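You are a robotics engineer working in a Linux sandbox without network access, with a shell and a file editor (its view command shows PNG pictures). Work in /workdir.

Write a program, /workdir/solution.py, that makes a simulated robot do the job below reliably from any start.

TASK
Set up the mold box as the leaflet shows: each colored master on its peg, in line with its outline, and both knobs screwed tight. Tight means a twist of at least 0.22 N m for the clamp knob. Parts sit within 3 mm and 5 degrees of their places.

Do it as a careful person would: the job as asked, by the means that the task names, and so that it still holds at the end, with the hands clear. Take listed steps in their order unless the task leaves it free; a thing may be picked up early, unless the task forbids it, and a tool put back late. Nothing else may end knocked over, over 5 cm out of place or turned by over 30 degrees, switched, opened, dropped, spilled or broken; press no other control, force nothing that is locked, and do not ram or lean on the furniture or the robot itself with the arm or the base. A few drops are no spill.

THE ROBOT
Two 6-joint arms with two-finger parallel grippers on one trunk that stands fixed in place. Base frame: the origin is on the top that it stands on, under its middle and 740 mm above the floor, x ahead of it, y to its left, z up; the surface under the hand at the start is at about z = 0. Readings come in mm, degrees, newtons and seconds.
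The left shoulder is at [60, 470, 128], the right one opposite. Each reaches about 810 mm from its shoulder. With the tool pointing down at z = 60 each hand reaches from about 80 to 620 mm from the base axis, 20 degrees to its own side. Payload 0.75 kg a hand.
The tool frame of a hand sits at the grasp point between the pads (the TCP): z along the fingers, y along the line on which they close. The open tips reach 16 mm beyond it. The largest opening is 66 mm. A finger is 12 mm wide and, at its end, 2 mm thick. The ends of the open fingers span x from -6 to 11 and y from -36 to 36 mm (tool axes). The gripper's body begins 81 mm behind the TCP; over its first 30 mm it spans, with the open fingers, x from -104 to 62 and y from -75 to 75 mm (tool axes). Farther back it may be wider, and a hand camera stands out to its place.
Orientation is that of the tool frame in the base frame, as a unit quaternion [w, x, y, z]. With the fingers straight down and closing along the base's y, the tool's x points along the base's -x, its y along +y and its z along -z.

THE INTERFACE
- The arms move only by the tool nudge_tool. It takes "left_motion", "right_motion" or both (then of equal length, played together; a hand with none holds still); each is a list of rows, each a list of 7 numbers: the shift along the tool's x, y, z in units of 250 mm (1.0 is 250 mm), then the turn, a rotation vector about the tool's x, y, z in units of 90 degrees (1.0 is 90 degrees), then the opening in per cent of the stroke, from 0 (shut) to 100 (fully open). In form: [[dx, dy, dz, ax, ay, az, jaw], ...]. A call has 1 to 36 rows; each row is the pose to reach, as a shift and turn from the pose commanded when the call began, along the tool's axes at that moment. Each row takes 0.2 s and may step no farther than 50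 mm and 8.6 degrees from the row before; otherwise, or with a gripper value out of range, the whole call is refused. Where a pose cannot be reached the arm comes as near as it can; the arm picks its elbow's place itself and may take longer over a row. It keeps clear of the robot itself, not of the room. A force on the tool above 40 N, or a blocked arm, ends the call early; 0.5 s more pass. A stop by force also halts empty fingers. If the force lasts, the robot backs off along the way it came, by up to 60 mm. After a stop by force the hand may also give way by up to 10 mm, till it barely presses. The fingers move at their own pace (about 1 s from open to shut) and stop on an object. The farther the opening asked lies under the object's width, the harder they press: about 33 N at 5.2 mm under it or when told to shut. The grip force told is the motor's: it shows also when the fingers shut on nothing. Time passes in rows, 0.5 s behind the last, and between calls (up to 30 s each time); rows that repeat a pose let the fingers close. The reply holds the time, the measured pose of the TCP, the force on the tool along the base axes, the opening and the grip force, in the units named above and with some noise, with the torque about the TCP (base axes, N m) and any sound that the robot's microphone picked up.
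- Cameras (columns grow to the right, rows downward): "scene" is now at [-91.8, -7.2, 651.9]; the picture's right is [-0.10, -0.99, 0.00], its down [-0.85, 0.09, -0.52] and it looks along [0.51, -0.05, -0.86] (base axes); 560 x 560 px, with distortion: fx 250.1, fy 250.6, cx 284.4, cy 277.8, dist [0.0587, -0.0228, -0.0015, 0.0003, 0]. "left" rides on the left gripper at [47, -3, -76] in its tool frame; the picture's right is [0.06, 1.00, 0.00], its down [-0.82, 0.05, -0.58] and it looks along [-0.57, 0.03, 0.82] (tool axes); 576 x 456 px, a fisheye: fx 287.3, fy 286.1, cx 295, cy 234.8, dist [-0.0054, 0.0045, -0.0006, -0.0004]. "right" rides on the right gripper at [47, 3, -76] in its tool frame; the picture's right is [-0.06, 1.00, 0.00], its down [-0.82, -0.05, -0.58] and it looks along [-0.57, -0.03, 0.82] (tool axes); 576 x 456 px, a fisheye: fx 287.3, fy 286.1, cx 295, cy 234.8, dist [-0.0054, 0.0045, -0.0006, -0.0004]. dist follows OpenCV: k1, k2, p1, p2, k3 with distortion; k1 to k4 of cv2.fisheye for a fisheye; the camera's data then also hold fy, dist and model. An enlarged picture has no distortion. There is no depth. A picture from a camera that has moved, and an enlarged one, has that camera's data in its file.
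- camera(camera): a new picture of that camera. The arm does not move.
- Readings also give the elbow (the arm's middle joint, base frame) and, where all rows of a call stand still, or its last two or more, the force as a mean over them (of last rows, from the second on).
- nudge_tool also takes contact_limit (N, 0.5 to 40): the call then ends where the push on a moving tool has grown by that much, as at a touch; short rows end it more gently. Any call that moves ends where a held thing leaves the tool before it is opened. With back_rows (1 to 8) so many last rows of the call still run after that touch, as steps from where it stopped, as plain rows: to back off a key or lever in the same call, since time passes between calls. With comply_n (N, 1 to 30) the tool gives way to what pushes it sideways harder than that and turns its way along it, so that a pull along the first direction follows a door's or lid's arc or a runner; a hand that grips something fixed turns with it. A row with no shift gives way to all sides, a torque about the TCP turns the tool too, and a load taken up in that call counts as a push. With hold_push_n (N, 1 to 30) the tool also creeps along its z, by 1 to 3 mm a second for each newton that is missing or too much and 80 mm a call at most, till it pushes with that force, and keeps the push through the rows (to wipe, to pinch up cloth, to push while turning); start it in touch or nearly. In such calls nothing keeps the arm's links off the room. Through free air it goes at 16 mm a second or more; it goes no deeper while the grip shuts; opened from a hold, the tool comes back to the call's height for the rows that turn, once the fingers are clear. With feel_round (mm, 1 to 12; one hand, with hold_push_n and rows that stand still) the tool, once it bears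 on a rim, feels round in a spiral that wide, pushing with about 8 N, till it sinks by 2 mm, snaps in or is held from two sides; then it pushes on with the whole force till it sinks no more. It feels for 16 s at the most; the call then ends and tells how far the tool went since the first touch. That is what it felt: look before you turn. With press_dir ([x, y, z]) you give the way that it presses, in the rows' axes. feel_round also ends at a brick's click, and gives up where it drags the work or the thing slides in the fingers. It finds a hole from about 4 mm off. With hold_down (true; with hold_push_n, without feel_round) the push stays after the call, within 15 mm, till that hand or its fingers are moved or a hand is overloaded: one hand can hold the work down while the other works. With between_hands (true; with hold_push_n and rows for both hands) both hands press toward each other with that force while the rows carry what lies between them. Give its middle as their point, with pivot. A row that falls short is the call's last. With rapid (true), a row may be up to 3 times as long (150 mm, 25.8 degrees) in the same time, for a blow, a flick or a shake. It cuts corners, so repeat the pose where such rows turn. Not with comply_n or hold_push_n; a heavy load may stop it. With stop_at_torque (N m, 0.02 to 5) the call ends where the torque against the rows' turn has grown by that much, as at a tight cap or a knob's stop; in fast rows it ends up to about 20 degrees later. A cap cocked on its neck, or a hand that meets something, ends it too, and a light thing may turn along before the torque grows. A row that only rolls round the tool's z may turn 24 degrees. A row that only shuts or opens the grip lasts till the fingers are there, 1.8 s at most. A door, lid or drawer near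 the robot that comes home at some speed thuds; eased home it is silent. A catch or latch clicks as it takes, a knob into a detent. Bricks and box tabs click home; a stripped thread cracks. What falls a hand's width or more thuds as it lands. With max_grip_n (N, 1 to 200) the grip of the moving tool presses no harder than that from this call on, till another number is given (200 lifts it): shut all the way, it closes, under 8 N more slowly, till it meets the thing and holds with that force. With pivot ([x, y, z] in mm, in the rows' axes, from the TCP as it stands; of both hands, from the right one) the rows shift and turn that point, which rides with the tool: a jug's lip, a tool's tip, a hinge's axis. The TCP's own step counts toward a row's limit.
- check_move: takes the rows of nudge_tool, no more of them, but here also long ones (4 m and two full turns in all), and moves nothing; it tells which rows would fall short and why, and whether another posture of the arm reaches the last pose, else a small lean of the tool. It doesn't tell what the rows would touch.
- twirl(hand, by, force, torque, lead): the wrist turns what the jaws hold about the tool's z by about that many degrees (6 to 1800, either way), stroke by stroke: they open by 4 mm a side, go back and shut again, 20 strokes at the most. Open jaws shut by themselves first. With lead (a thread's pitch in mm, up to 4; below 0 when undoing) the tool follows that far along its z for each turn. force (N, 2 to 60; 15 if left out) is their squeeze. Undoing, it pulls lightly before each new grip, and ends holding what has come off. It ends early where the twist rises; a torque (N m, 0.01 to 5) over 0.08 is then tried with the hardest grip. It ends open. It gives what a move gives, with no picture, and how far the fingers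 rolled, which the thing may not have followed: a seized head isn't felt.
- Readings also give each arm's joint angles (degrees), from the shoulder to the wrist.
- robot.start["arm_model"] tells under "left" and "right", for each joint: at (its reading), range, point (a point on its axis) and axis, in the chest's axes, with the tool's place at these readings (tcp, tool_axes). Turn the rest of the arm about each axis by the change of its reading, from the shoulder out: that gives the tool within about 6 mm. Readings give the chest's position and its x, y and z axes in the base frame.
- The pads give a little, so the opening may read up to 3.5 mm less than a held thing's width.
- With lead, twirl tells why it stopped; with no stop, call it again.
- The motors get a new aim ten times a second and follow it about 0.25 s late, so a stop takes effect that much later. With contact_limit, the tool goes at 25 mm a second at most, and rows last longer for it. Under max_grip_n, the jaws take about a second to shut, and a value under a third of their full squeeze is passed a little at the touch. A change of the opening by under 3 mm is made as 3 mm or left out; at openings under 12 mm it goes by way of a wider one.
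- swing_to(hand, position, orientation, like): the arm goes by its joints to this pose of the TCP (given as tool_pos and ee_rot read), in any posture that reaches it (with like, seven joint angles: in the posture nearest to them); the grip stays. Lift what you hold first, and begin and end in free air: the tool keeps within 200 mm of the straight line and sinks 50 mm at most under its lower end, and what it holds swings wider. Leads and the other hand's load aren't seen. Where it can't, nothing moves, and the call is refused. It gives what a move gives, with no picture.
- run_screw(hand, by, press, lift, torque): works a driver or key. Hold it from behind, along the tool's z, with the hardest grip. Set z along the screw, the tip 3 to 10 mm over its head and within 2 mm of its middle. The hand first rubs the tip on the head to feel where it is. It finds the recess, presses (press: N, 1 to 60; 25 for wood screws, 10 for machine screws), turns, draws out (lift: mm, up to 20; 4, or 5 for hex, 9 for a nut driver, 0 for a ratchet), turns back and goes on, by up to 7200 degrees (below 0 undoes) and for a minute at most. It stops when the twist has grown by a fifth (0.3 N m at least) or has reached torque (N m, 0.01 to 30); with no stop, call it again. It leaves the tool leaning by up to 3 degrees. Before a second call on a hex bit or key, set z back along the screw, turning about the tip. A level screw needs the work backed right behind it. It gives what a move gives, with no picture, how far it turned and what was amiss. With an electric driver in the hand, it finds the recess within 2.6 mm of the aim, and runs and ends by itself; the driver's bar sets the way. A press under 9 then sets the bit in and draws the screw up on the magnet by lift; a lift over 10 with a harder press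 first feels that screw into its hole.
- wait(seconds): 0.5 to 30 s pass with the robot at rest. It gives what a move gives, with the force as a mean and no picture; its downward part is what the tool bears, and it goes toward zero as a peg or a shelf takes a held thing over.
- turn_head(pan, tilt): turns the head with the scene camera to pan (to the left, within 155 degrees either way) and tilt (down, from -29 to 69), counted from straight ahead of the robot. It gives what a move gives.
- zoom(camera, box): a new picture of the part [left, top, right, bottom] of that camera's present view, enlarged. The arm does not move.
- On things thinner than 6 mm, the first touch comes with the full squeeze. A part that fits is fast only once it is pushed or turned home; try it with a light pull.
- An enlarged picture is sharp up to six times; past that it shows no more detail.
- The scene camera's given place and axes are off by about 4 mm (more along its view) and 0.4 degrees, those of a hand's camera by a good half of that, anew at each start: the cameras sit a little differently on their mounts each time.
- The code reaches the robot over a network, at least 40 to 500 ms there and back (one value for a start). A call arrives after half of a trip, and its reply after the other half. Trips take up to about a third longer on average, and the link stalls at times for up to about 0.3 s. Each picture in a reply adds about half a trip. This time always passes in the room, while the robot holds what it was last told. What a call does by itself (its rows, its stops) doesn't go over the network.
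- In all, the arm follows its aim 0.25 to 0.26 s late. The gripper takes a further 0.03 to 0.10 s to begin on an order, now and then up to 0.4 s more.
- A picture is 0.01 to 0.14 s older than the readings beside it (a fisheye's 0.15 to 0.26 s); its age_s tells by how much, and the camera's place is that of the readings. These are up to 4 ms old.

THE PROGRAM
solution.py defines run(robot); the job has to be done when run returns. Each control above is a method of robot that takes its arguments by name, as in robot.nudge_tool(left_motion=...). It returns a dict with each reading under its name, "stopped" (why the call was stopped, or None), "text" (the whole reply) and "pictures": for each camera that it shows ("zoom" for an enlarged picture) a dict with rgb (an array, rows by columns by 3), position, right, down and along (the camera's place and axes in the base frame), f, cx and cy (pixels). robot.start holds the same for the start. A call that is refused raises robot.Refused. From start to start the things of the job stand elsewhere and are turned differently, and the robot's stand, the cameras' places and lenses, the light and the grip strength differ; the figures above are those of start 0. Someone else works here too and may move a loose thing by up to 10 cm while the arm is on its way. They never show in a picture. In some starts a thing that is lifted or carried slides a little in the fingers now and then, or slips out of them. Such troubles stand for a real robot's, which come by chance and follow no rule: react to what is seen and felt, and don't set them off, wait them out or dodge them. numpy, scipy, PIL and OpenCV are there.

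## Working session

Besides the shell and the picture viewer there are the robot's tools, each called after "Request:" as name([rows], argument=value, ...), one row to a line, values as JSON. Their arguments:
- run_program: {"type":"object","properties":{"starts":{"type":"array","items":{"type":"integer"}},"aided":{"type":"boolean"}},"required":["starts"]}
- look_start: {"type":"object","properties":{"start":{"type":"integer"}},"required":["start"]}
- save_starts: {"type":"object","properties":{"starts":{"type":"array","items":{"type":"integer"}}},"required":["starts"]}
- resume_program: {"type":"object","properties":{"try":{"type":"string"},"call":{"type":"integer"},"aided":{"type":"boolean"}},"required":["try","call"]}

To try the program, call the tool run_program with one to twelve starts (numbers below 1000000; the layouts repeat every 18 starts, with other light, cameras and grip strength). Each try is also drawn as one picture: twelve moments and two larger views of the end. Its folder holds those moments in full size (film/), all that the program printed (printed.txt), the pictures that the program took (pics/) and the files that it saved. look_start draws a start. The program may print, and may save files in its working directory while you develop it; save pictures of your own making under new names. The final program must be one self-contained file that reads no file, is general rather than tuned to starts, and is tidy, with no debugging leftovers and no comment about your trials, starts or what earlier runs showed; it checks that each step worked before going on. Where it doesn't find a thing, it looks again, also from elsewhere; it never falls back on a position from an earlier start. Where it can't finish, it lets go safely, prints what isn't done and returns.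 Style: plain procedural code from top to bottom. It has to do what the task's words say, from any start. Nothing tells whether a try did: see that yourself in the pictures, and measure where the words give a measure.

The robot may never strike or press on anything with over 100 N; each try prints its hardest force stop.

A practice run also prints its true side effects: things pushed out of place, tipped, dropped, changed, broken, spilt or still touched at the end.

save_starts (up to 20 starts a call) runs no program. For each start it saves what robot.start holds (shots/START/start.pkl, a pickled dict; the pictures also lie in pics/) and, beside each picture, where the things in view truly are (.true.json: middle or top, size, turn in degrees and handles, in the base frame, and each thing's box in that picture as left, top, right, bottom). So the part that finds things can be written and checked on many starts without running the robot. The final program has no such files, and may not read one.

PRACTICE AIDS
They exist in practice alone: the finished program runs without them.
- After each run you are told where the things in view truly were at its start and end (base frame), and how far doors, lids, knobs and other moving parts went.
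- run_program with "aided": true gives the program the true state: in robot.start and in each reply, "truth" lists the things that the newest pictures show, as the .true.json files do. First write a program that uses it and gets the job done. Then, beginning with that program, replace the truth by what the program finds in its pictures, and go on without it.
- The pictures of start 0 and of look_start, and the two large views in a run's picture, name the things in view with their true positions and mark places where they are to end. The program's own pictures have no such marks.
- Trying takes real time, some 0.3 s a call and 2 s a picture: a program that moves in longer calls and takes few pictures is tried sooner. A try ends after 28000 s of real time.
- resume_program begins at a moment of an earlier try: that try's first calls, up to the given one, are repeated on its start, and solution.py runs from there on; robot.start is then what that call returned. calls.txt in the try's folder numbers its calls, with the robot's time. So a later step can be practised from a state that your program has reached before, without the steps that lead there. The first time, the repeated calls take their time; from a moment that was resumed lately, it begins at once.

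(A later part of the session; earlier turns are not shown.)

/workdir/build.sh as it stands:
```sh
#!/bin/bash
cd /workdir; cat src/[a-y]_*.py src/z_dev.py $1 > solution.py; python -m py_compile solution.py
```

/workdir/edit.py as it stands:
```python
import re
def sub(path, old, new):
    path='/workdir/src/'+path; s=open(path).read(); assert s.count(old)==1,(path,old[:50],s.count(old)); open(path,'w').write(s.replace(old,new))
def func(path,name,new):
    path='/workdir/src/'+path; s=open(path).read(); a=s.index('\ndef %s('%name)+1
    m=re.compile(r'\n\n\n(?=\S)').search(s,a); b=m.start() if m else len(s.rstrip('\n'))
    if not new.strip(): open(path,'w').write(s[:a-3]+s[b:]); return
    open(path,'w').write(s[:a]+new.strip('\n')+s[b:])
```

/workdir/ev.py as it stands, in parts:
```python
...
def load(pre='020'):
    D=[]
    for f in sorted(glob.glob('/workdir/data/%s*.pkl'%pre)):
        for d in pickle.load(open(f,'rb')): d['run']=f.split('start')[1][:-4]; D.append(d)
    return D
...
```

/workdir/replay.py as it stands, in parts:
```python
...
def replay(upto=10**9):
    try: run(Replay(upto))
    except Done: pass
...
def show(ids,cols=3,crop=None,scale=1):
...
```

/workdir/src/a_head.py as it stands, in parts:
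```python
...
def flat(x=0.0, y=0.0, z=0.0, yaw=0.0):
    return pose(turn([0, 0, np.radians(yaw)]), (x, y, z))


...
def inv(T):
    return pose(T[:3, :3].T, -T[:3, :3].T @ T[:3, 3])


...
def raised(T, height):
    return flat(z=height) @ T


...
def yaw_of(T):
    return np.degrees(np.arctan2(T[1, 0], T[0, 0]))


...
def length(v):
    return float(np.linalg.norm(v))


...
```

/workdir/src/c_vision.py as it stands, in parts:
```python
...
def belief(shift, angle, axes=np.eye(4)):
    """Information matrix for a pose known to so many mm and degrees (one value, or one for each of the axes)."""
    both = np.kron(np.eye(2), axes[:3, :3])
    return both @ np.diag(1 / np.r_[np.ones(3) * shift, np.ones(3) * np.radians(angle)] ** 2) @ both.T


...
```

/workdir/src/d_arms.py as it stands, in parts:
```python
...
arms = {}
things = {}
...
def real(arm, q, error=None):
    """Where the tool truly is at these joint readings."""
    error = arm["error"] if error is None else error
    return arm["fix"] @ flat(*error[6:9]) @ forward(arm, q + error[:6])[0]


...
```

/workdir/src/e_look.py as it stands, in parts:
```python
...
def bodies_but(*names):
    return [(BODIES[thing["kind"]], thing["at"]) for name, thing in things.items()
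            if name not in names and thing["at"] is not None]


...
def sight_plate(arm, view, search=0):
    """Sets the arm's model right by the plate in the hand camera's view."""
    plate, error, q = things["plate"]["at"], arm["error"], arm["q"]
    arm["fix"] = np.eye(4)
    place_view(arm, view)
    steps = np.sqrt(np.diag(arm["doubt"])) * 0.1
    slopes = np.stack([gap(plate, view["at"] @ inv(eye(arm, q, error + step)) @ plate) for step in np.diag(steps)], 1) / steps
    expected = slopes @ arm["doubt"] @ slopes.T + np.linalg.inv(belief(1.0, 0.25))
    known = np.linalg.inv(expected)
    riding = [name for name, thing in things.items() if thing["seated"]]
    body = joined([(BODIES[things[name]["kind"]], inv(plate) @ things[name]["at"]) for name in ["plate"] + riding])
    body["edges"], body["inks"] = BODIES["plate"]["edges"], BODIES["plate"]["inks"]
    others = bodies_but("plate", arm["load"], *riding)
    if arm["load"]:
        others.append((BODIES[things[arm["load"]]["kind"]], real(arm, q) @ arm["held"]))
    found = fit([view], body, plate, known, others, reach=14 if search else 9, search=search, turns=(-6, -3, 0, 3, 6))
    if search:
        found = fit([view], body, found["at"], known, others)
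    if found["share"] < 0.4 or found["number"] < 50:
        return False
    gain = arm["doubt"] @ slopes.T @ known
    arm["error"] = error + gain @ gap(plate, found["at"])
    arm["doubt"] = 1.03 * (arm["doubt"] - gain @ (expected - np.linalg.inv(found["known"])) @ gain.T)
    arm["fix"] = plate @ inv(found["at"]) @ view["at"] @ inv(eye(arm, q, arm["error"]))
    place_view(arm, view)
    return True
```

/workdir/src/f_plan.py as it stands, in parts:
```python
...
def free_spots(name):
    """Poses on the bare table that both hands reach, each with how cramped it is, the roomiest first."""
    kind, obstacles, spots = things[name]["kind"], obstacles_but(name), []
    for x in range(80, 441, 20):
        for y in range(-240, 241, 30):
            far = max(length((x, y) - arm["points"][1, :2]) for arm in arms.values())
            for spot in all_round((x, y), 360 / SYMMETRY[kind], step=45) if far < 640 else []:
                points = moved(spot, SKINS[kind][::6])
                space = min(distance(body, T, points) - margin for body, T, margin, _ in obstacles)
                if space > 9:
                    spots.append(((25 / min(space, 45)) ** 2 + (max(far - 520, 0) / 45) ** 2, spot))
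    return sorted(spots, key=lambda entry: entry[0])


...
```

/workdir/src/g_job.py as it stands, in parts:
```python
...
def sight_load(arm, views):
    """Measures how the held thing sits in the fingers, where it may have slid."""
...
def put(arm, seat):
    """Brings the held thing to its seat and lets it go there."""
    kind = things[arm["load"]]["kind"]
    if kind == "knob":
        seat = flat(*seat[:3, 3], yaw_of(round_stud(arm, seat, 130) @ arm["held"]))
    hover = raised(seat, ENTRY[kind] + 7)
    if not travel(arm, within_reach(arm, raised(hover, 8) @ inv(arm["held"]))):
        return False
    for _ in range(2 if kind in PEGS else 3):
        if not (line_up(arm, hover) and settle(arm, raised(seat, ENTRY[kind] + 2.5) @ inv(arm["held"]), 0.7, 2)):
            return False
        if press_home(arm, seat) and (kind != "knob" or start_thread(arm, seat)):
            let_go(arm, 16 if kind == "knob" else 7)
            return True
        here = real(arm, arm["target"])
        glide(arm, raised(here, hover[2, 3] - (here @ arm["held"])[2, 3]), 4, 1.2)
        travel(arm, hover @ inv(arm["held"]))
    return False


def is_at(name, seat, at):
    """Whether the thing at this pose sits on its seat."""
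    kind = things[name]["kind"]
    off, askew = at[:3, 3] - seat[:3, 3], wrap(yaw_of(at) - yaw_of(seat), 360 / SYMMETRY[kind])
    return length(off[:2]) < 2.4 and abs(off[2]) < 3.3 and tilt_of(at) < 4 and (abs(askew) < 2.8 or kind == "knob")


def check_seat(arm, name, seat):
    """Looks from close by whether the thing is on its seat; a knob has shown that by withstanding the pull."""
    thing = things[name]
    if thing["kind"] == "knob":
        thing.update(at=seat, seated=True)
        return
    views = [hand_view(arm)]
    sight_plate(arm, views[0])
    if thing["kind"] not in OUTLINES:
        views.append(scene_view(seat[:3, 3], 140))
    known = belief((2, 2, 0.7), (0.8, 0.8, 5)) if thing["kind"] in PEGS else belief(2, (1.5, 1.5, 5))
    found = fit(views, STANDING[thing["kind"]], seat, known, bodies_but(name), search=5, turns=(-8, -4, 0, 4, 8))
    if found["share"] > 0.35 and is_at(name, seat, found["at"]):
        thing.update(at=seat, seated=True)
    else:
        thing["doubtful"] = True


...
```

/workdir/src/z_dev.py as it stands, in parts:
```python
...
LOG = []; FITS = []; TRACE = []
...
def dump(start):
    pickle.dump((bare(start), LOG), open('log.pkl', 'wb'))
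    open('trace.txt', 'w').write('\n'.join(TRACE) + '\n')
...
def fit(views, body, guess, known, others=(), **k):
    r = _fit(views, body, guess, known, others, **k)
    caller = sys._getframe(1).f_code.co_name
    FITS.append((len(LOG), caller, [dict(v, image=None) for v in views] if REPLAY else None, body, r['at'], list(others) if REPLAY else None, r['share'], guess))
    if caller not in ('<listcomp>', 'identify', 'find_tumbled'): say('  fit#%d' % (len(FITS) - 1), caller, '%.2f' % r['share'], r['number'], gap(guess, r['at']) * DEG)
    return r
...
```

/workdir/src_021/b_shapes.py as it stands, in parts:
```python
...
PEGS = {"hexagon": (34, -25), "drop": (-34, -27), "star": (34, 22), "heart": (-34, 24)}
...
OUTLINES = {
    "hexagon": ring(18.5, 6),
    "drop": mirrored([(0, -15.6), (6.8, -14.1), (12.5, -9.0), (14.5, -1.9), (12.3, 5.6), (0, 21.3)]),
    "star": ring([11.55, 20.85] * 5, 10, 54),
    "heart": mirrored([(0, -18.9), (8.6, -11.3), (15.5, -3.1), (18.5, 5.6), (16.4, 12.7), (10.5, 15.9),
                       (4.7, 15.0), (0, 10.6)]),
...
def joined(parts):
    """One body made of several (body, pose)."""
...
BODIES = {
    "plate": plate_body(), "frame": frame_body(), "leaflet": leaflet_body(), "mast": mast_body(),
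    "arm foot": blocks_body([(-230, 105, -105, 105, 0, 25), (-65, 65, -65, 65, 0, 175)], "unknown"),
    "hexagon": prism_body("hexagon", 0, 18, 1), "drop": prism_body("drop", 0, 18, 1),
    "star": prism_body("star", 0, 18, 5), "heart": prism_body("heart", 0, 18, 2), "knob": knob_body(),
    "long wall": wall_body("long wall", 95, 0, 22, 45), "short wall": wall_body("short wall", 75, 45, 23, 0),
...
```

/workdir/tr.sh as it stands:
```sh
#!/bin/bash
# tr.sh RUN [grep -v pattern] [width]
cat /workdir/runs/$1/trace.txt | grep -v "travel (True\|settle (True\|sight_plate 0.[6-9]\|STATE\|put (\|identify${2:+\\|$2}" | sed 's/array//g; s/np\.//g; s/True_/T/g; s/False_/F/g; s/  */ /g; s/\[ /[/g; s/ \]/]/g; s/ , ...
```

```bash
cd /workdir && ./tr.sh 031_start27 "" 250 | awk -F'[][]' '$2>=268 && $2<=312' | head -40; python - <<'E'
import pickle,numpy as np
s,L=pickle.load(open('runs/031_start27/log.pkl','rb'))
t=L[287][2]['text']; print(t[t.find('head pan'):][:700])
E
```

```text
[268] fit#127 review_table 0.88 37 [0.2 0.2 -0.3 -0. 0. 0.1]
[269] fit#128 review_table 0.95 35 [0.4 0.3 -0.5 -0. 0.1 -0.7]
[269] review_table ('', None) 
[269] relay_way ('left', 1.2, ([0., -3., 21.]), 'lean', 0, 18, ([100., -60., 0., 51.4])) (1.9s)
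[271] fit#129 sight_thing 0.93 74 [-1.3 -0.1 -0.6 0.1 -0.1 0.6]
[275] pick ('knob 2', True, ('left', 1.2, ([0., -3., 21.]), 'lean', 0, 18, ([100., -60., 0., 51.4])), 32.6) 
[277] fit#130 sight_load 0.78 25 [2. -0.8 0.3 0.2 0.5 1.5]
[281] set_down ('', True) 
[284] fit#131 sight_thing 0.71 57 [-1.4 -0.2 -0.1 0. -0. -2.1]
[288] STOP nudge_tool None clock: 809.7 left_tool_pos: [299.9, 394.7, 240.9] left_ee_rot: [-0.014, 0.006, 1.0, 0.002] left_force: [1.8, -1.4, 0.7] left_wrist_torque: [0.02, -0.02, 0.05] left_width: 46.6 left_grip_force: 0.1 lef
[288] pick ('knob 2', False, ('right', 0.3, ([0., -3., 21.]), 'lean', 0, 18, ([238.4, -96.3, 71.6, 167.6])), 32.6) 
[290] fit#132 sight_load 0.74 31 [-0.8 -0.1 -0.7 -0.5 0.1 0.4]
[296] set_down ('', True) 
[296] stand_on_table ('', None) 
[296] unload ('', None) 
[300] find_tumbled (([99.9, -58.7, 0., 154.2]), ('0.87', 78, ([100.4, -60.5, 2.3, 51.9, 2.5, -1.1]))) (3.7s)
[305] find_tumbled (([100.5, -59.9, 0., 51.9]), ('0.90', 77, ([99.9, -57.8, 2.8, 154.9, -2.8, -2.]))) (3.7s)
[305] find_fallen ('knob 2', True) (7.6s)
[305] look_again ('knob 2', True) (7.6s)
[305] travel (False, 'right', ([300., -400., 240.]), ([203.4, -387.4, 71.9])) 
[308] fit#181 sight_thing 0.71 62 [0.7 -1.2 -2.3 -0.1 0.1 -0.1]
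head pan, tilt: [0.0, 54.6]
```

```bash
cd /workdir && python - <<'E'
import pickle,numpy as np,re
s,L=pickle.load(open('runs/031_start27/log.pkl','rb'))
for i in range(284,297):
    n,k,r=L[i]; t=r['text']
    print(i+1,n,r['right_tool_pos'],r['right_joint angles'],[l for l in t.split('\n') if 'reach' in l])
s,L=pickle.load(open('runs/031_start33/log.pkl','rb'))
def knob(r):
    return [(x.get('middle'),x.get('turn') or x.get('turned')) for x in (r.get('truth') or []) if 'knob' in str(x.get('name'))]
for i in list(range(372,412))+list(range(612,632)):
    n,k,r=L[i]; 
    print(i+1,n[:6],len(k.get('left_motion',[])),r['left_tool_pos'],r['left_joint angles'][-1],r['left_force'][2],r['left_wrist_torque'][2],r['left_width'],(r['stopped'] or '')[:30],knob(r) if n=='camera' else '')
E
```

```text
285 nudge_tool [95.5, -60.6, 40.5] [86.0, 18.7, 0.0, 101.9, -2.2, 59.3, 11.5] []
286 nudge_tool [94.8, -60.0, 20.7] [86.0, 20.7, 0.0, 103.2, -2.0, 56.0, 11.6] []
287 nudge_tool [94.7, -60.1, 20.6] [86.0, 20.7, 0.0, 103.2, -2.0, 56.0, 11.6] []
288 nudge_tool [94.6, -60.6, 20.7] [86.0, 20.7, 0.0, 103.2, -2.0, 56.2, 11.6] ["right hand out of reach, approached as far as the arm can: row 2 (row 2: the arm would meet the robot's body; short by 4.0 mm and 0.0 degrees)"]
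289 nudge_tool [94.1, -56.4, 47.5] [86.0, 18.5, 0.0, 100.8, -1.7, 60.2, 9.8] []Traceback (most recent call last):
  File "<stdin>", line 5, in <module>
KeyError: 'right_tool_pos'
```

```bash
cd /workdir && python - <<'E'
import pickle,numpy as np,re
s,L=pickle.load(open('runs/031_start33/log.pkl','rb'))
print([x for x in L[399][2]['truth'] if 'knob' in str(x)][:1])
def knob(r):
    return [[v for k,v in x.items() if k in('middle','turn','turn_deg')] for x in (r.get('truth') or []) if 'knob' in str(x.get('name',x.get('thing')))]
for i in list(range(386,412))+list(range(600,632)):
    n,k,r=L[i]
    if 'left_tool_pos' not in r: print(i+1,n,knob(r)); continue
    print(i+1,n[:6],len(k.get('left_motion',[])),r['left_tool_pos'],r['left_joint angles'][-1],r['left_force'][2],r['left_wrist_torque'][2],r['left_width'],(r['stopped'] or '')[:30])
E
grep "start_thread\|press_home" runs/031_start33/trace.txt | tail -4
```

```text
[{'name': 'clamp knob', 'centre': [285.0, -52.0, 75.0], 'size': [34.0, 34.0, 19.0], 'yaw': -3.0, 'tilt': 0, 'foot_top_z': [66.0, 85.0]}]
387 nudge_ 19 [288.4, 156.3, 103.5] 130.4 -0.8 0.02 32.5 
388 nudge_ 12 [287.8, 156.0, 93.7] 130.3 1.0 -0.04 32.5 
389 nudge_ 7 [287.8, 156.1, 93.7] 130.5 6.2 0.0 32.5 
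390 nudge_ 19 [287.3, 152.1, 93.8] -11.5 3.3 0.11 32.5 
391 nudge_ 19 [285.1, 155.2, 93.6] -152.7 6.3 0.08 32.5 
392 nudge_ 4 [284.5, 155.6, 93.8] -153.0 -1.3 0.06 32.5 
393 nudge_ 4 [284.6, 155.6, 94.1] -153.0 -4.2 0.06 32.5 
394 nudge_ 4 [284.7, 155.6, 96.0] -153.0 -3.9 0.11 32.5 
395 nudge_ 4 [284.2, 156.5, 98.6] -153.0 -3.4 0.03 32.5 
396 nudge_ 4 [283.4, 154.6, 103.8] -153.0 -2.4 0.04 32.5 
397 nudge_ 19 [284.3, 156.5, 123.1] -15.8 -3.4 -0.08 32.5 
398 nudge_ 18 [286.1, 157.8, 124.8] 122.3 -3.7 -0.06 32.5 
399 nudge_ 4 [288.6, 155.1, 113.3] 130.3 2.1 -0.04 32.5 
400 camera [[], []]
401 nudge_ 19 [287.6, 157.5, 107.3] 130.3 -2.2 0.0 32.5 
402 nudge_ 19 [288.6, 156.0, 107.8] 130.3 -0.5 0.0 32.5 
403 nudge_ 19 [288.1, 155.8, 102.9] 130.0 -0.3 0.02 32.5 
404 nudge_ 12 [287.7, 155.7, 93.6] 130.5 1.2 0.07 32.5 
405 nudge_ 6 [287.7, 155.8, 93.5] 130.3 8.1 0.01 32.5 
406 nudge_ 19 [287.2, 152.3, 93.8] -11.7 3.0 0.08 32.5 
407 nudge_ 19 [284.9, 155.1, 93.5] -152.8 8.4 0.1 32.5 
408 nudge_ 4 [284.9, 155.1, 93.6] -152.8 -0.2 0.04 32.5 
409 nudge_ 4 [284.6, 155.5, 93.9] -152.8 -3.8 0.08 32.5 
410 nudge_ 4 [284.6, 155.7, 95.7] -152.8 -3.9 0.09 32.5 
411 nudge_ 4 [284.5, 155.8, 97.3] -152.8 -3.2 0.06 32.5 
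412 nudge_ 4 [284.2, 154.9, 102.9] -153.1 -2.8 0.09 32.5 
601 camera [[], []]
602 nudge_ 19 [288.8, 156.9, 107.8] 131.2 -1.6 0.01 32.2 
603 camera [[], []]
604 nudge_ 19 [288.0, 156.6, 108.1] 131.2 -0.7 0.06 32.2 
605 nudge_ 19 [287.1, 158.0, 108.3] 131.4 -2.4 -0.02 32.2 
606 nudge_ 19 [288.4, 156.5, 108.3] 131.3 0.0 0.01 32.2 
607 nudge_ 19 [288.0, 157.1, 107.7] 131.3 -1.6 -0.04 32.2 
608 nudge_ 19 [289.0, 156.1, 103.7] 131.0 0.5 0.04 32.2 
609 nudge_ 19 [288.2, 157.9, 103.1] 131.4 -1.3 -0.03 32.2 
610 nudge_ 12 [289.1, 154.7, 100.0] 131.4 9.8 0.02 32.2 
611 nudge_ 6 [289.2, 154.2, 99.7] 131.0 11.7 -0.03 32.5 
612 nudge_ 36 [288.5, 158.5, 94.9] 130.7 0.0 0.06 32.5 
613 nudge_ 5 [287.9, 159.3, 95.8] 131.1 -1.8 -0.03 32.5 
614 nudge_ 9 [288.1, 159.6, 92.7] 130.9 5.7 0.0 32.5 
615 nudge_ 5 [288.1, 159.6, 92.5] 131.2 5.2 -0.06 32.5 
616 nudge_ 19 [288.4, 149.4, 92.1] -11.5 4.2 0.09 32.5 
617 nudge_ 19 [282.2, 157.0, 91.3] -152.7 7.4 0.17 32.2 
618 nudge_ 4 [282.2, 156.9, 91.4] -152.8 -4.4 0.14 32.5 
619 nudge_ 4 [282.2, 156.9, 91.4] -152.8 -10.5 0.12 32.2 
620 nudge_ 4 [282.2, 156.9, 91.4] -152.8 -16.3 0.1 32.5 
621 nudge_ 5 [282.2, 156.9, 91.4] -152.8 -3.9 0.03 32.5 
622 nudge_ 3 [282.8, 156.4, 92.0] -153.0 -2.3 0.11 50.5 
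623 nudge_ 11 [283.4, 155.5, 133.5] -153.1 0.0 0.05 50.5 
624 nudge_ 19 [286.7, 153.3, 135.9] -14.8 -1.6 -0.04 50.5 
625 nudge_ 5 [287.8, 151.8, 134.7] 0.7 0.1 -0.07 50.5 
626 camera [[], []]
627 nudge_ 18 [287.5, 155.9, 129.1] 138.8 -1.4 -0.08 50.5 
628 nudge_ 3 [287.7, 155.7, 128.9] 154.7 0.5 -0.05 50.5 
629 nudge_ 20 [287.3, 155.2, 113.5] 154.9 0.9 -0.01 50.5 
630 nudge_ 12 [286.3, 154.6, 87.1] 155.0 1.3 0.06 50.5 
631 nudge_ 2 [286.2, 154.7, 87.0] 155.0 0.7 0.07 50.5 
632 nudge_ 19 [286.5, 156.2, 85.0] 155.0 0.6 0.04 50.5 
[566] press_home (True, array([-0.1,  1.9, -2.6,  0.2,  0.1,  0.3])) 
[571] start_thread ('', False) 
[615] press_home (True, array([ 0.1,  2.3, -1.6, -0.1, -0.1,  0.1])) 
[621] start_thread ('', True) 
```

```bash
cd /workdir && grep -c "start_thread ('', True" runs/*/trace.txt | awk -F: '{s+=$2} END{print "ok",s}'; grep -c "start_thread ('', False" runs/*/trace.txt | grep -v ":0"; python - <<'E'
import pickle,numpy as np,re,glob
for d in sorted(glob.glob('runs/0[23]*')):
    try: T=open(d+'/trace.txt').read().split('\n'); s,L=pickle.load(open(d+'/log.pkl','rb'))
    except: continue
    out=[]
    for i,l in enumerate(T):
        if 'start_thread' in l and 'press_home' in T[i-1]:
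            a=int(T[i-1][1:].split(']')[0]); b=int(l[1:].split(']')[0])
            h=[k for k in L[a][1] if 'motion' in k][0][:-7]
            g=re.findall(r'-?\d+\.\d*',T[i-1].split('array')[1])
            r0,r1,r2=L[a-1][2],L[a][2],L[a+1][2]
            if 'False' in l or d>'runs/030': print(d[5:],h[0],'T' if 'True' in l else 'F',g,'z',[round(r[h+'_tool_pos'][2]-r0[h+'_tool_pos'][2],1) for r in (r1,r2)],'F',[r[h+'_force'] for r in (r0,r1,r2)])
E
```

```text
ok 30
runs/019_start3/trace.txt:1
runs/021_start37/trace.txt:2
runs/031_start33/trace.txt:9
021_start37 l F ['-1.2', '-0.3', '0.6', '-0.2', '0.1', '-0.1'] z [-1.2, -1.4] F [[-2.2, 2.9, 8.8], [0.0, -0.5, 7.0], [-0.2, -1.6, 5.8]]
021_start37 l F ['-1.6', '0.4', '-0.1', '-0.3', '0.', '-0.4'] z [0.0, 0.3] F [[-3.4, 6.8, 0.3], [2.5, -4.4, 6.4], [-0.8, 1.2, 2.0]]
030_start25 r T ['-0.4', '-0.1', '-1.3', '0.4', '-0.2', '-0.1'] z [-0.3, -0.9] F [[-3.4, -5.0, 7.6], [-0.2, -0.6, 1.7], [-2.8, -3.6, -1.6]]
030_start27 l T ['-0.3', '1.2', '-1.8', '-0.1', '0.', '0.'] z [-0.8, -1.2] F [[0.4, 0.6, 7.9], [-1.2, 3.1, 2.0], [-0.9, 0.1, 2.6]]
030_start30 r T ['2.2', '-0.8', '-1.1', '0.', '-0.1', '-0.4'] z [-0.7, -1.1] F [[0.3, -0.8, 6.9], [-2.5, -5.1, -2.2], [3.1, 2.0, 2.1]]
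030_start30 l T ['0.2', '0.1', '-2.4', '-0.4', '-0.4', '-0.2'] z [-0.6, -0.8] F [[-3.7, 6.2, 2.0], [-2.7, 3.4, 4.9], [-3.1, 5.1, 0.5]]
031_start20 r T ['1.5', '-0.', '-1.8', '0.9', '-0.5', '0.'] z [-0.3, -0.4] F [[-0.1, -2.6, 1.1], [-2.5, -5.3, -4.3], [-2.2, -2.1, -3.3]]
031_start20 l T ['0.1', '1.8', '-0.6', '-0.1', '-0.2', '0.2'] z [-0.9, -1.1] F [[-2.4, 3.0, 9.0], [-2.2, 1.3, 1.0], [-0.9, 0.4, 6.3]]
031_start25 r T ['-0.9', '0.2', '-1.9', '-0.', '0.1', '-0.3'] z [0.0, -0.5] F [[-0.6, -1.6, 8.6], [1.5, 3.4, 5.4], [0.3, 1.0, 2.9]]
031_start25 l T ['-0.4', '0.2', '-1.4', '-0.2', '-0.1', '-0.'] z [-0.3, -0.9] F [[-0.4, 0.4, 6.0], [-1.5, 3.0, -1.0], [0.4, -2.1, 4.6]]
031_start27 r T ['1.4', '-1.8', '-2.4', '0.1', '0.', '-0.1'] z [-0.1, -0.6] F [[1.6, 0.4, 6.7], [1.2, 1.4, 1.0], [1.4, 1.4, 0.4]]
031_start27 l T ['0.', '1.1', '-1.', '0.', '-0.', '0.1'] z [-0.5, -0.7] F [[-2.8, 4.2, 7.8], [0.3, -0.2, 3.9], [-1.9, 1.8, 1.5]]
031_start33 r T ['-0.4', '2.1', '-1.6', '0.4', '-0.1', '0.1'] z [-0.3, -0.3] F [[0.1, 0.1, 3.2], [0.1, -0.6, 0.1], [-3.5, -7.4, -1.9]]
031_start33 l F ['-0.2', '-0.7', '0.1', '-0.7', '-0.3', '0.'] z [0.1, -0.2] F [[-2.4, 3.4, 9.8], [-3.5, 2.4, 8.0], [-1.2, 1.8, 9.9]]
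031_start33 l F ['-0.2', '-0.1', '-0.2', '-0.2', '-0.2', '0.1'] z [0.1, -0.1] F [[-3.3, 4.4, 6.2], [-4.3, 4.9, 3.3], [-0.6, 0.9, 6.3]]
031_start33 l F ['-0.3', '-0.6', '0.1', '-0.4', '-0.3', '-0.'] z [0.3, 0.0] F [[-4.7, 6.3, 8.1], [-4.6, 6.1, 3.0], [-1.2, -0.3, 8.4]]
031_start33 l F ['-1.', '-0.6', '-0.1', '-0.5', '-0.3', '-0.1'] z [0.2, 0.0] F [[-4.1, 6.4, 5.8], [-4.2, 5.6, 5.2], [0.1, -0.4, 7.5]]
031_start33 l F ['-0.1', '1.9', '-0.1', '-0.1', '-0.2', '0.1'] z [0.3, 0.2] F [[-3.2, 5.5, 8.9], [-3.7, 3.4, 3.9], [-2.4, 2.4, 7.9]]
031_start33 l F ['0.', '1.5', '0.3', '-0.', '-0.', '0.'] z [0.0, -0.1] F [[-2.2, 3.0, 9.8], [-1.6, 0.1, 4.0], [-2.0, 1.3, 9.4]]
031_start33 l F ['-1.1', '-0.8', '0.6', '-0.5', '-0.1', '0.1'] z [-0.1, -0.6] F [[-4.9, 5.8, 6.9], [-4.8, 6.8, 6.8], [-2.1, 2.9, 4.5]]
031_start33 l F ['-0.5', '-1.', '0.9', '-0.6', '-0.1', '0.'] z [-3.8, -3.5] F [[-1.0, 3.2, 8.8], [-1.0, 0.6, 4.5], [-3.6, 4.9, -0.4]]
031_start33 l F ['-0.1', '1.9', '-2.6', '0.2', '0.1', '0.3'] z [-0.4, -0.3] F [[-1.2, 1.9, 8.5], [-0.5, 0.1, 3.5], [-4.2, 4.6, -0.1]]
031_start33 l T ['0.1', '2.3', '-1.6', '-0.1', '-0.1', '0.1'] z [-0.4, -1.2] F [[-3.5, 6.4, 5.2], [0.0, -0.5, 4.2], [-1.8, 0.2, 7.4]]
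```

```bash
cd /workdir && python - <<'E'
import pickle,numpy as np,re,glob
for d in sorted(glob.glob('runs/031*')):
    T=open(d+'/trace.txt').read().split('\n'); s,L=pickle.load(open(d+'/log.pkl','rb'))
    for i,l in enumerate(T):
        if 'start_thread' in l and 'press_home' in T[i-1]:
            a=int(T[i-1][1:].split(']')[0]); b=int(l[1:].split(']')[0])
            h=[k for k in L[a][1] if 'motion' in k][0][:-7]
            c=max(j for j in range(a) if L[j][0]=='camera' and L[j][1]['camera']==h)
            t0=np.array(L[c-1][2][h+'_tool_pos'])
            ks=[x for x in L[c][2]['truth'] if 'knob' in x['name'] and x['centre'][2]>85]
            if not ks: continue
            k=ks[0]; off=np.array(k['centre'])-t0
            print(d[5:],h[0],'T' if 'True' in l else 'F',a,'hover',k['centre'],k['yaw'],k['tilt'],'pressed',np.round(off+L[a-1][2][h+'_tool_pos'],1),'rolled z',round(off[2]+L[a+1][2][h+'_tool_pos'][2],1),[ (L[j][2][h+'_force'][2],round(off[2]+L[j][2][h+'_tool_pos'][2],1)) for j in range(a+3,b)] if d[-2:]=='33' else '')
E
```

```text
031_start20 r T 316 hover [285.0, -52.0, 97.0] -90.0 1 pressed [284.3 -52.8  79.7] rolled z 79.3 
031_start20 l T 406 hover [284.0, 149.0, 95.0] -156.0 0 pressed [284.4 152.   80.5] rolled z 79.4 
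031_start25 r T 335 hover [284.0, -153.0, 96.0] -149.0 0 pressed [ 284.5 -151.6   80.2] rolled z 79.7 
031_start25 l T 418 hover [285.0, 50.0, 95.0] 119.0 0 pressed [285.1  50.7  80.2] rolled z 79.3 
031_start27 r T 329 hover [234.0, -99.0, 96.0] 66.0 0 pressed [ 235.3 -101.5   79.9] rolled z 79.3 
031_start27 l T 415 hover [233.0, 101.0, 95.0] -37.0 1 pressed [234.3 102.   79.8] rolled z 79.1 
031_start33 r T 285 hover [283.0, -51.0, 103.0] 13.0 0 pressed [285.2 -51.2  80.5] rolled z 80.2 [(-4.5, np.float64(80.1)), (-11.1, np.float64(80.2)), (-14.9, np.float64(80.3)), (-5.1, np.float64(80.2))]
031_start33 l F 370 hover [285.0, 150.0, 95.0] -54.0 0 pressed [284.3 150.3  81. ] rolled z 80.8 [(-3.1, np.float64(81.0)), (-3.5, np.float64(82.6)), (-4.0, np.float64(84.2))]
031_start33 l F 389 hover [286.0, 150.0, 96.0] -51.0 12 pressed [285.3 150.3  82.2] rolled z 82.1 [(-4.2, np.float64(82.6)), (-3.9, np.float64(84.5)), (-3.4, np.float64(87.1))]
031_start33 l F 405 hover [286.0, 150.0, 102.0] -51.0 11 pressed [285.1 150.7  82.2] rolled z 82.2 [(-3.8, np.float64(82.6)), (-3.9, np.float64(84.4)), (-3.2, np.float64(86.0))]
031_start33 l F 449 hover [286.0, 148.0, 111.0] -28.0 1 pressed [284.5 148.4  82.2] rolled z 82.2 [(-2.2, np.float64(82.8)), (-4.4, np.float64(83.9)), (-3.4, np.float64(86.2))]
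031_start33 l F 465 hover [286.0, 148.0, 105.0] -29.0 14 pressed [284.7 150.4  83.9] rolled z 84.1 [(-2.4, np.float64(84.3)), (-2.9, np.float64(86.3)), (-3.8, np.float64(87.7))]
031_start33 l F 481 hover [285.0, 148.0, 97.0] -29.0 14 pressed [285.  149.3  83.2] rolled z 83.1 [(-2.7, np.float64(83.3)), (-4.5, np.float64(84.2)), (-4.6, np.float64(86.3))]
031_start33 l F 528 hover [284.0, 148.0, 107.0] -28.0 0 pressed [283.9 148.4  81.2] rolled z 80.6 [(-2.8, np.float64(82.7)), (-3.5, np.float64(84.1))]
031_start33 l F 547 hover [285.0, 148.0, 97.0] -29.0 14 pressed [284.1 147.2  84.1] rolled z 80.6 [(-3.0, np.float64(85.0))]
031_start33 l F 566 hover [284.0, 148.0, 98.0] -29.0 21 pressed [284.5 149.9  81.2] rolled z 80.9 [(-2.5, np.float64(83.9)), (-2.2, np.float64(85.7))]
031_start33 l T 615 hover [285.0, 150.0, 95.0] -29.0 0 pressed [284.3 152.7  79.7] rolled z 78.5 [(-10.5, np.float64(78.6)), (-16.3, np.float64(78.6)), (-3.9, np.float64(78.6))]
```

```bash
cd /workdir && cat runs/031_start33/trace.txt | sed 's/array//g; s/np\.//g; s/  */ /g' | awk -F'[][]' '($2>=352 && $2<=370) || ($2>=438 && $2<=447) || ($2>=596 && $2<=610)' | grep -v "travel (" | cut -c1-120; cat > t41.py <<'E'
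replay(447)
ids=[i for i,f in enumerate(FITS) if f[1] in('sight_plate','sight_load') and (358<f[0]<370 or 438<f[0]<447)]
print(ids); pickle.dump([FITS[i] for i in ids],open('/workdir/knobfits.pkl','wb'))
show(ids[:6],2,None,1.3)
E
time python replay.py 031_start33 "exec(open('/workdir/t41.py').read())"
```

```text
[352] fit#142 sight_thing 0.95 74 [-0.3 -1.8 1.8 0.1 -0. -0.4]
[353] settle (True, ([ 1. , -0.6, 1. , -0.1, -0.1, 0.2]), ([-0.7, 1.7, -0.4, 1. , -0.8, -1.6])) 
[356] pick ('knob 1', True, ('left', 0.7, ([ 0., -3., 21.]), 'lean', 0, 18, ([275.3, 148.2, 71.6, 64.1])), 32.5) 
[358] fit#143 sight_plate 0.72 78 [-0.8 -0.8 -0.1 0.2 0. -0.3]
[358] fit#144 sight_load 0.82 31 [ 0.7 0.8 0.6 0.1 -0. 0.2]
[361] settle (True, ([-0.2, 0.5, 0.2, 0. , -0. , -0.1]), ([ 0.4, 1.6, -1.4, -0.8, 0.4, 0.9])) 
[362] fit#145 sight_plate 0.72 86 [-0.6 -0.5 -0.3 0.2 0.1 -0.2]
[362] fit#146 sight_load 0.71 27 [ 0. 0.1 0.2 0. -0.1 0. ]
[363] settle (True, ([-0.2, -0.3, -0.2, 0. , 0.1, 0. ]), ([ 0.2, 1.3, -1.2, -0.9, 0.2, 0.8])) 
[365] settle (True, ([-0.6, 0.1, 0. , -0.1, 0.1, 0.1]), ([ 0.4, 1.5, -1.9, -1.9, 2.1, 0.2])) 
[366] push 12 [ 1.1 -3.7 5.6 -1.5 -0.6 -0. ] F [-2.8 3.7 5.9] w 32.5
[367] push 6 [ 1. -5.4 4.4 -1.5 -0.7 0.1] F [-0.6 -1.8 12.6] w 32.5
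[369] push 40 [-0.2 -0.6 0.1 -0.2 -0. 0. ] F [ 2.1 -3.3 3.1] w 32.5
[370] push 8 [-0.2 -0.7 0.1 -0.7 -0.3 0. ] F [-2.4 3.4 9.8] w 32.5
[370] press_home (True, ([-0.2, -0.7, 0.1, -0.7, -0.3, 0. ])) 
[438] pick ('knob 1', True, ('left', 0.2, ([-1., 3., 21.]), 'lean', 0, 18, ([ 275.3, 148.2, 71.6, -141.6])), 32.5) 
[441] fit#203 sight_plate 0.67 76 [-0. -0.5 0. 0.2 0. -0.2]
[441] fit#204 sight_load 0.78 29 [-0.3 0.3 1.1 0. -0. 0.5]
[445] settle (True, ([-0.4, 0.4, 0.4, 0.2, -0.1, 0. ]), ([-0.6, 1.5, -1.4, 0.3, -1.7, -2.2])) 
[446] settle (True, ([ 0.2, -0.5, 0.2, -0.2, -0.1, -0.2]), ([-0.6, 1.8, -1.6, 0. , -0.6, -0.9])) 
[447] push 12 [ 0.2 0.3 3.8 -0.4 -0.4 0. ] F [-3.6 5. 7.3] w 32.5
[598] pick ('knob 1', True, ('left', 0.3, ([-1., 3., 21.]), 'lean', 0, 18, ([ 275.3, 148.2, 71.6, -141.6])), 32.2) 
[601] fit#321 sight_plate 0.74 84 [ 0.1 -0.3 0.3 0.2 0. -0.1]
[601] fit#322 sight_load 0.68 26 [-0.3 0.2 0.3 0.1 0. -0.8]
[602] settle (True, ([ 0.1, -0.2, 0.7, 0. , -0.3, 0.2]), ([-1. , 1.1, -0.1, -0.4, -0.8, -1.7])) 
[603] fit#323 sight_plate 0.70 84 [-0.6 0.2 -0.1 0.2 0. -0.1]
[603] fit#324 sight_load 0.64 23 [ 0.1 -0.1 0.2 -0.1 0. 0.4]
[607] settle (True, ([ 0.2, 0.1, 0.4, -0.1, 0.1, -0. ]), ([ 0.2, 0.1, 1.2, -0.7, -2.6, -0.1])) 
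[609] settle (True, ([-0.1, -0.7, 0.5, -0.2, 0.1, -0.1]), ([-0.2, 0.9, 0.4, -0.7, -2.8, -0.3])) 
[610] push 12 [ 1.3 -2.9 6. -0.9 -0.7 0.1] F [-1.5 2.2 9.8] w 32.2
[145, 146, 203, 204]
real	1m12.611s
user	1m12.491s
sys	0m2.193s
```

View /workdir/pics/a.png

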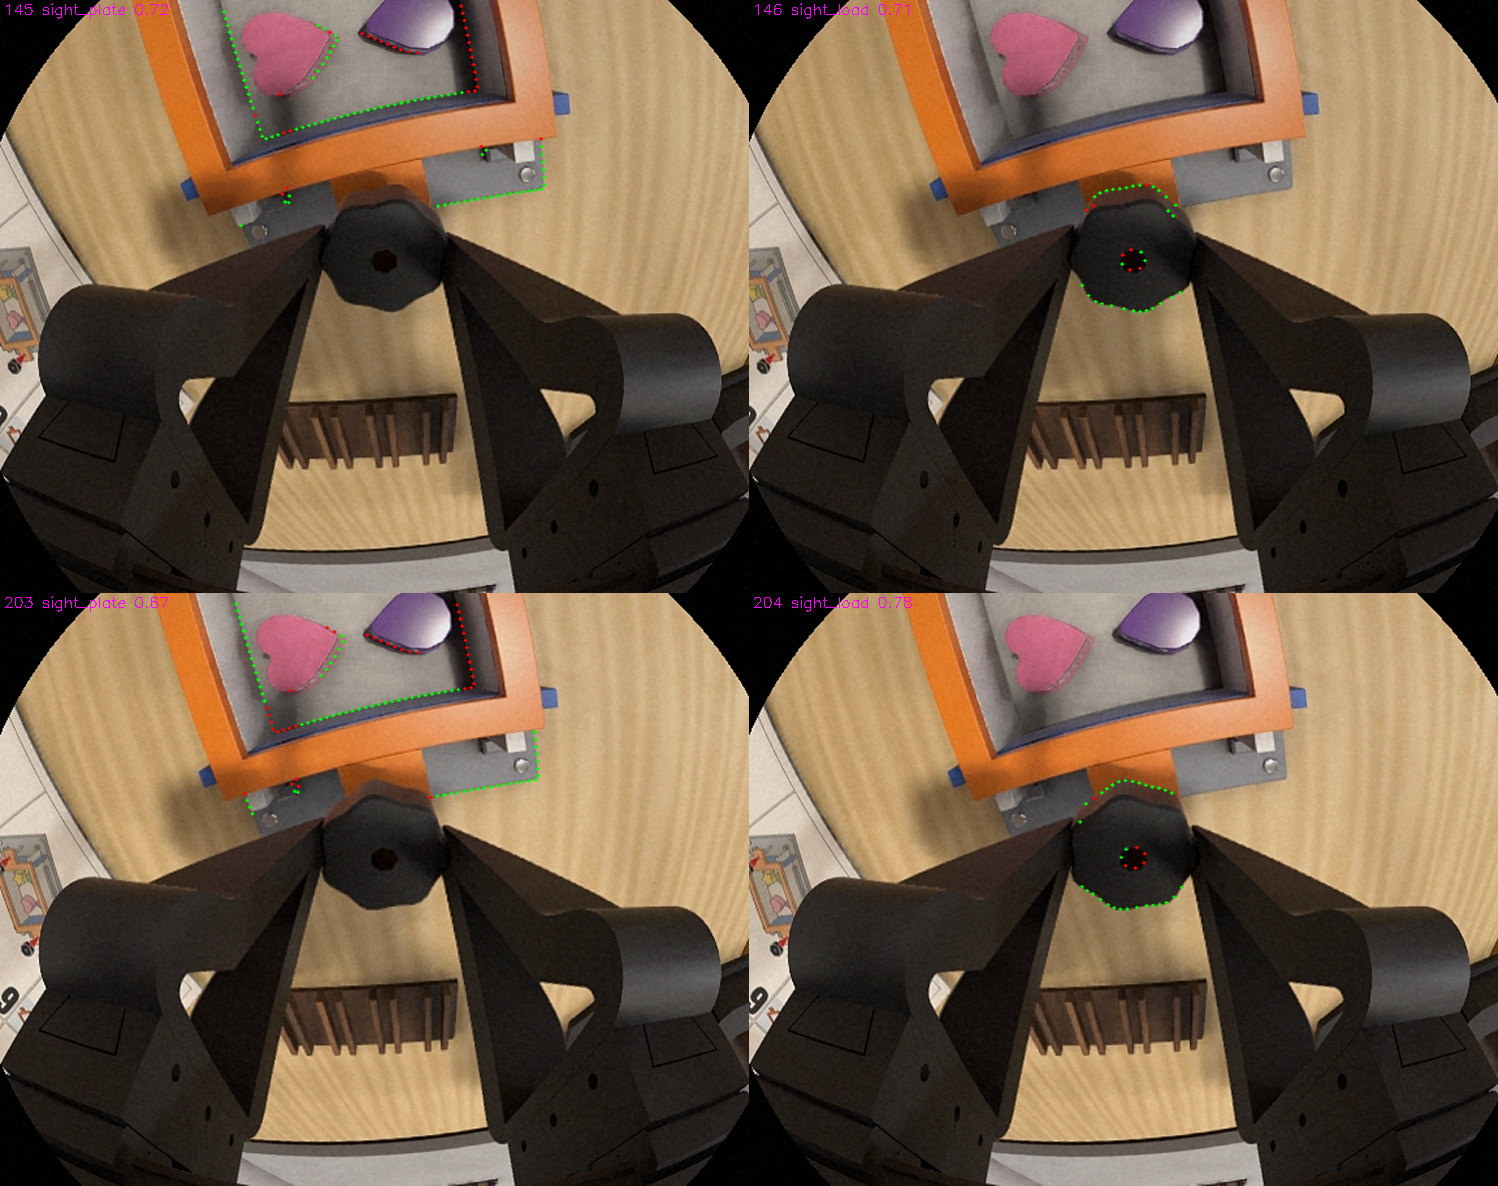

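```bash
cd /workdir && cat > grab3.py <<'E'
import copy
_sp=sight_plate; G=[]
def sight_plate(arm,view,search=0):
    if sys._getframe(1).f_code.co_name=='line_up' and 'knob' in arm['load']:
        G.append((len(LOG),arm['hand'],copy.deepcopy(arms),copy.deepcopy(things),dict(view,image=None,cover=[]),sys._getframe(1).f_locals['hover'],LOG[-1][2].get('truth')))
    return _sp(arm,view,search)
FR=[]
_cs=check_seat
def check_seat(arm,name,seat):
    _cs(arm,name,seat)
    if name=='frame': FR.append(FITS[-1][4])
last=max(int(l[1:].split(']')[0]) for l in open(run_dir+'/trace.txt') if 'start_thread' in l)
replay(last)
s,L=pickle.load(open(run_dir+'/log.pkl','rb'))
end=[x for n,k,r in L if not isinstance(r,str) for x in (r.get('truth') or []) if 'knob' in x['name'] and 72<x['centre'][2]<81]
pickle.dump((G,FR,end),open(run_dir+'/knobviews.pkl','wb'))
E
for s in 20 25; do python replay.py 031_start$s "exec(open('/workdir/grab3.py').read())" & done; wait; for s in 27 33; do python replay.py 031_start$s "exec(open('/workdir/grab3.py').read())" & done; wait; ls -la runs/031*/knobviews.pkl
```

```text
-rw-r--r-- 1 agent agent  4084905 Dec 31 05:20 runs/031_start20/knobviews.pkl
-rw-r--r-- 1 agent agent  3281368 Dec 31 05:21 runs/031_start25/knobviews.pkl
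-rw-r--r-- 1 agent agent  3284597 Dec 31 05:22 runs/031_start27/knobviews.pkl
-rw-r--r-- 1 agent agent 13742847 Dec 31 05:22 runs/031_start33/knobviews.pkl
```

```bash
cd /workdir && cat > t42.py <<'E'
import glob,pickle,copy,sys
exec(''.join(open(f).read() for f in sorted(glob.glob('/workdir/src/[a-y]_*.py'))))
np.set_printoptions(precision=1,suppress=True,linewidth=200)
def load(g):
    n,hand,A,T,view,hover,truth=g
    arms.clear(); arms.update(copy.deepcopy(A)); things.clear(); things.update(copy.deepcopy(T))
    view=dict(view,image=view['rgb'].astype(np.float32)); return arms[hand],view,hover
def cases():
  for d in sorted(glob.glob('runs/031*')):
    G,FR,end=pickle.load(open(d+'/knobviews.pkl','rb'))
    for g in G:
        ks=[x for x in g[6] if 'knob' in x['name'] and x['centre'][2]>88]
        if not ks or ks[0]['tilt']>2: continue
        k=np.array(ks[0]['centre']); stud=np.mean([x['centre'] for x in end if abs(x['centre'][1]-k[1])<20],0)
        yield d,g,k[:2]-stud[:2],FR[-1]
if __name__=='__main__':
  for d,g,true,fr in cases():
    arm,view,hover=load(g)
    sight_plate(arm,view); sight_load(arm,[view])
    knob=real(arm,arm['q'])@arm['held']; est=(knob-hover)[:2,3]
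    seat=things['frame']['at']; others=bodies_but('frame',arm['load'])+[(BODIES['knob'],knob)]
    f=fit([view],BODIES['frame'],seat,belief((3,3,1.0),(0.3,0.3,0.5)),others,search=4)
    stud=inv(seat)@hover; o=((f['at']@stud)-hover)[:3,3]
    print(d[-2:],g[0],g[1][0],'true',true,'err',est-true,'frame %.2f %d'%(f['share'],f['number']),o,'err2',est-o[:2]-true,'frame off',((fr@stud)-hover)[:3,3])
E
python t42.py
```

```text
20 305 r true [-2.  2.] err [0.1 0. ] frame 0.86 125 [0.5 0.4 0.5] err2 [-0.4 -0.4] frame off [-0.3  0.7  1.2]
20 310 r true [0. 0.] err [1.  0.1] frame 0.85 123 [0.6 0.3 0.1] err2 [ 0.4 -0.2] frame off [-0.3  0.7  1.2]
20 392 l true [ 3. -2.] err [0.1 2. ] frame 0.61 84 [-0.   1.8  1.4] err2 [0.1 0.2] frame off [0.2 0.7 1.3]
20 396 l true [ 0. -3.] err [-0.6  1.8] frame 0.64 87 [-0.2  1.7  1.5] err2 [-0.4  0. ] frame off [0.2 0.7 1.3]
20 401 l true [-1. -3.] err [0.1 1.3] frame 0.67 96 [-0.2  1.7  1.6] err2 [ 0.3 -0.4] frame off [0.2 0.7 1.3]
25 324 r true [-1.  3.] err [ 0.4 -0.5] frame 0.98 93 [1.8 0.4 0.4] err2 [-1.4 -0.9] frame off [0.6 0.9 1.3]
25 329 r true [-1. -1.] err [ 1.  -0.3] frame 0.85 87 [1.8 0.4 0.4] err2 [-0.8 -0.6] frame off [0.6 0.9 1.3]
25 409 l true [ 0. -1.] err [0.1 1.1] frame 0.67 119 [0.4 1.5 1. ] err2 [-0.4 -0.4] frame off [0.7 0.9 1. ]
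25 411 l true [ 0. -2.] err [0.1 1.8] frame 0.69 96 [0.3 1.6 1. ] err2 [-0.2  0.1] frame off [0.7 0.9 1. ]
27 316 r true [0. 4.] err [ 0.5 -0.4] frame 0.81 153 [1.6 0.3 0.8] err2 [-1.1 -0.7] frame off [0.6 0.8 1.8]
27 321 r true [-1.  3.] err [ 0.6 -0.9] frame 0.82 92 [1.7 0.2 0.3] err2 [-1.1 -1.1] frame off [0.6 0.8 1.8]
27 403 l true [2. 1.] err [0.5 1.1] frame 0.72 116 [0.4 1.7 1.1] err2 [ 0.1 -0.6] frame off [0.9 0.8 1.3]
27 408 l true [-2. -1.] err [0.3 0.9] frame 0.67 103 [0.2 1.4 1.2] err2 [ 0.1 -0.5] frame off [0.9 0.8 1.3]
33 279 r true [-2.  1.] err [ 0.6 -0.9] frame 0.84 122 [1.4 0.3 0.2] err2 [-0.8 -1.1] frame off [0.6 0.6 1.3]
33 358 l true [ 3. -1.] err [-0.   1.3] frame 0.78 110 [-0.2  1.7  0.9] err2 [ 0.2 -0.4] frame off [-0.2  0.6  1.5]
33 362 l true [ 0. -2.] err [0.1 0.9] frame 0.76 111 [-0.4  1.6  1.2] err2 [ 0.5 -0.7] frame off [-0.2  0.6  1.5]
33 441 l true [ 1. -4.] err [-0.2  2.1] frame 0.77 115 [-0.3  1.8  1.2] err2 [0.1 0.4] frame off [-0.2  0.6  1.5]
33 519 l true [-1. -4.] err [0.  1.9] frame 0.71 104 [-0.4  1.8  1.4] err2 [0.4 0.1] frame off [-0.2  0.6  1.5]
33 601 l true [ 0. -4.] err [-0.2  1.6] frame 0.73 103 [-0.5  2.   1.4] err2 [ 0.2 -0.4] frame off [-0.2  0.6  1.5]
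33 603 l true [ 0. -2.] err [0.5 0.9] frame 0.71 102 [-0.4  1.9  1.3] err2 [ 0.9 -1.1] frame off [-0.2  0.6  1.5]
```

```bash
cd /workdir && python - <<'E'
from edit import *
sub('e_look.py','''    riding = [name for name, thing in things.items() if thing["seated"]]
    body = joined([(BODIES[things[name]["kind"]], inv(plate) @ things[name]["at"]) for name in ["plate"] + riding])
    body["edges"], body["inks"] = BODIES["plate"]["edges"], BODIES["plate"]["inks"]
    others = bodies_but("plate", arm["load"], *riding)
''','''    parts = {name: (BODIES[thing["kind"]], inv(plate) @ thing["at"]) for name, thing in things.items()
             if thing["seated"] or name == "plate"}
    marks = joined([parts[name] for name in ("plate", "frame") if name in parts])
    body, others = dict(marks, solids=joined(parts.values())["solids"]), bodies_but(arm["load"], *parts)
''')
sub('e_look.py','"""Sets the arm\'s model right by the plate in the hand camera\'s view."""','"""Sets the arm\'s model right by the plate, and by the frame once that is on, in the hand camera\'s view."""')
E
cat > t43.py <<'E'
from t42 import *
R={}
for d,g,true,fr in cases():
  out=[]
  for mode in range(3):
    arm,view,hover=load(g)
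    seat=things['frame']['at']
    things['frame']['at']=[raised(seat,1.2),fr,flat(*(fr+seat)[:2,3]/2,seat[2,3]+1.2,yaw_of(fr))][mode]
    sight_plate(arm,view); sight_load(arm,[view])
    knob=real(arm,arm['q'])@arm['held']; est=(knob-hover)[:2,3]; out+=[est-true]; R.setdefault((g[1],mode),[]).append(est-true)
  print(d[-2:],g[0],g[1][0],*out)
np.set_printoptions(precision=2)
for k,v in sorted(R.items()): print(k,np.mean(v,0),np.std(v,0))
E
python t43.py
```

```text
20 305 r [-0.5 -0.4] [-0.9  0.3] [-0.9 -0. ]
20 310 r [ 0.3 -0.2] [0.1 0.4] [0.  0.1]
20 392 l [0.2 0.1] [0.2 0.5] [0.3 0.2]
20 396 l [-0.4 -0.2] [-0.4  0.7] [-0.2  0.2]
20 401 l [ 0.2 -0.6] [0.2 0.2] [ 0.4 -0.3]
25 324 r [-1.2 -0.9] [-1.3 -0. ] [-1.2 -0.5]
25 329 r [-1.1 -0.4] [-0.4  0.3] [-0.8 -0.1]
25 409 l [-0.8 -0.7] [0.1 0.2] [-0.2 -0.3]
25 411 l [-0.4  0.1] [0.3 1. ] [0.  0.5]
27 316 r [-1.  -0.8] [-0.6  0.1] [-0.9 -0.4]
27 321 r [-1.1 -1.1] [-0.6 -0.3] [-0.9 -0.7]
27 403 l [-0.4 -0.8] [ 0.5 -0. ] [ 0.2 -0.5]
27 408 l [-0.2 -0.6] [0.5 0.3] [ 0.2 -0.2]
33 279 r [-1.  -1.1] [-0.5 -0.5] [-0.7 -0.8]
33 358 l [ 0.1 -0.7] [-0.3  0.2] [-0.3 -0.3]
33 362 l [ 0.3 -0.9] [-0.1 -0.1] [-0.1 -0.6]
33 441 l [ 0. -0.] [-0.3  0.9] [-0.3  0.5]
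33 519 l [ 0.2 -0.2] [-0.2  0.6] [-0.2  0.1]
33 601 l [ 0.  -0.7] [-0.4  0.1] [-0.4 -0.4]
33 603 l [ 0.7 -1.2] [ 0.3 -0.5] [ 0.4 -0.9]
('left', 0) [-0.03 -0.5 ] [0.37 0.4 ]
('left', 1) [0.04 0.31] [0.33 0.4 ]
('left', 2) [-0.02 -0.14] [0.28 0.4 ]
('right', 0) [-0.79 -0.69] [0.48 0.34]
('right', 1) [-0.6   0.03] [0.4  0.33]
('right', 2) [-0.77 -0.34] [0.34 0.34]
```

```bash
cd /workdir && python - <<'E'
from edit import *
sub('g_job.py','''    if found["share"] > 0.35 and is_at(name, seat, found["at"]):
        thing.update(at=seat, seated=True)''','''    if found["share"] > 0.35 and is_at(name, seat, found["at"]):
        thing.update(at=found["at"] if name == "frame" else seat, seated=True)''')
sub('g_job.py','range(2 if kind in PEGS else 3)','range(2 if kind in OUTLINES else 3)')
sub('f_plan.py','''            far = max(length((x, y) - arm["points"][1, :2]) for arm in arms.values())
''','''            far = max(length((x, y) - arm["points"][1, :2]) for arm in arms.values())
            awkward = (max(far - 520, 0) / 45) ** 2 + (max(150 - length((x, y)), 0) / 25) ** 2
''')
sub('f_plan.py','(25 / min(space, 45)) ** 2 + (max(far - 520, 0) / 45) ** 2, spot','(25 / min(space, 45)) ** 2 + awkward, spot')
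E
./build.sh empty.py
```

```text
(no output)
```

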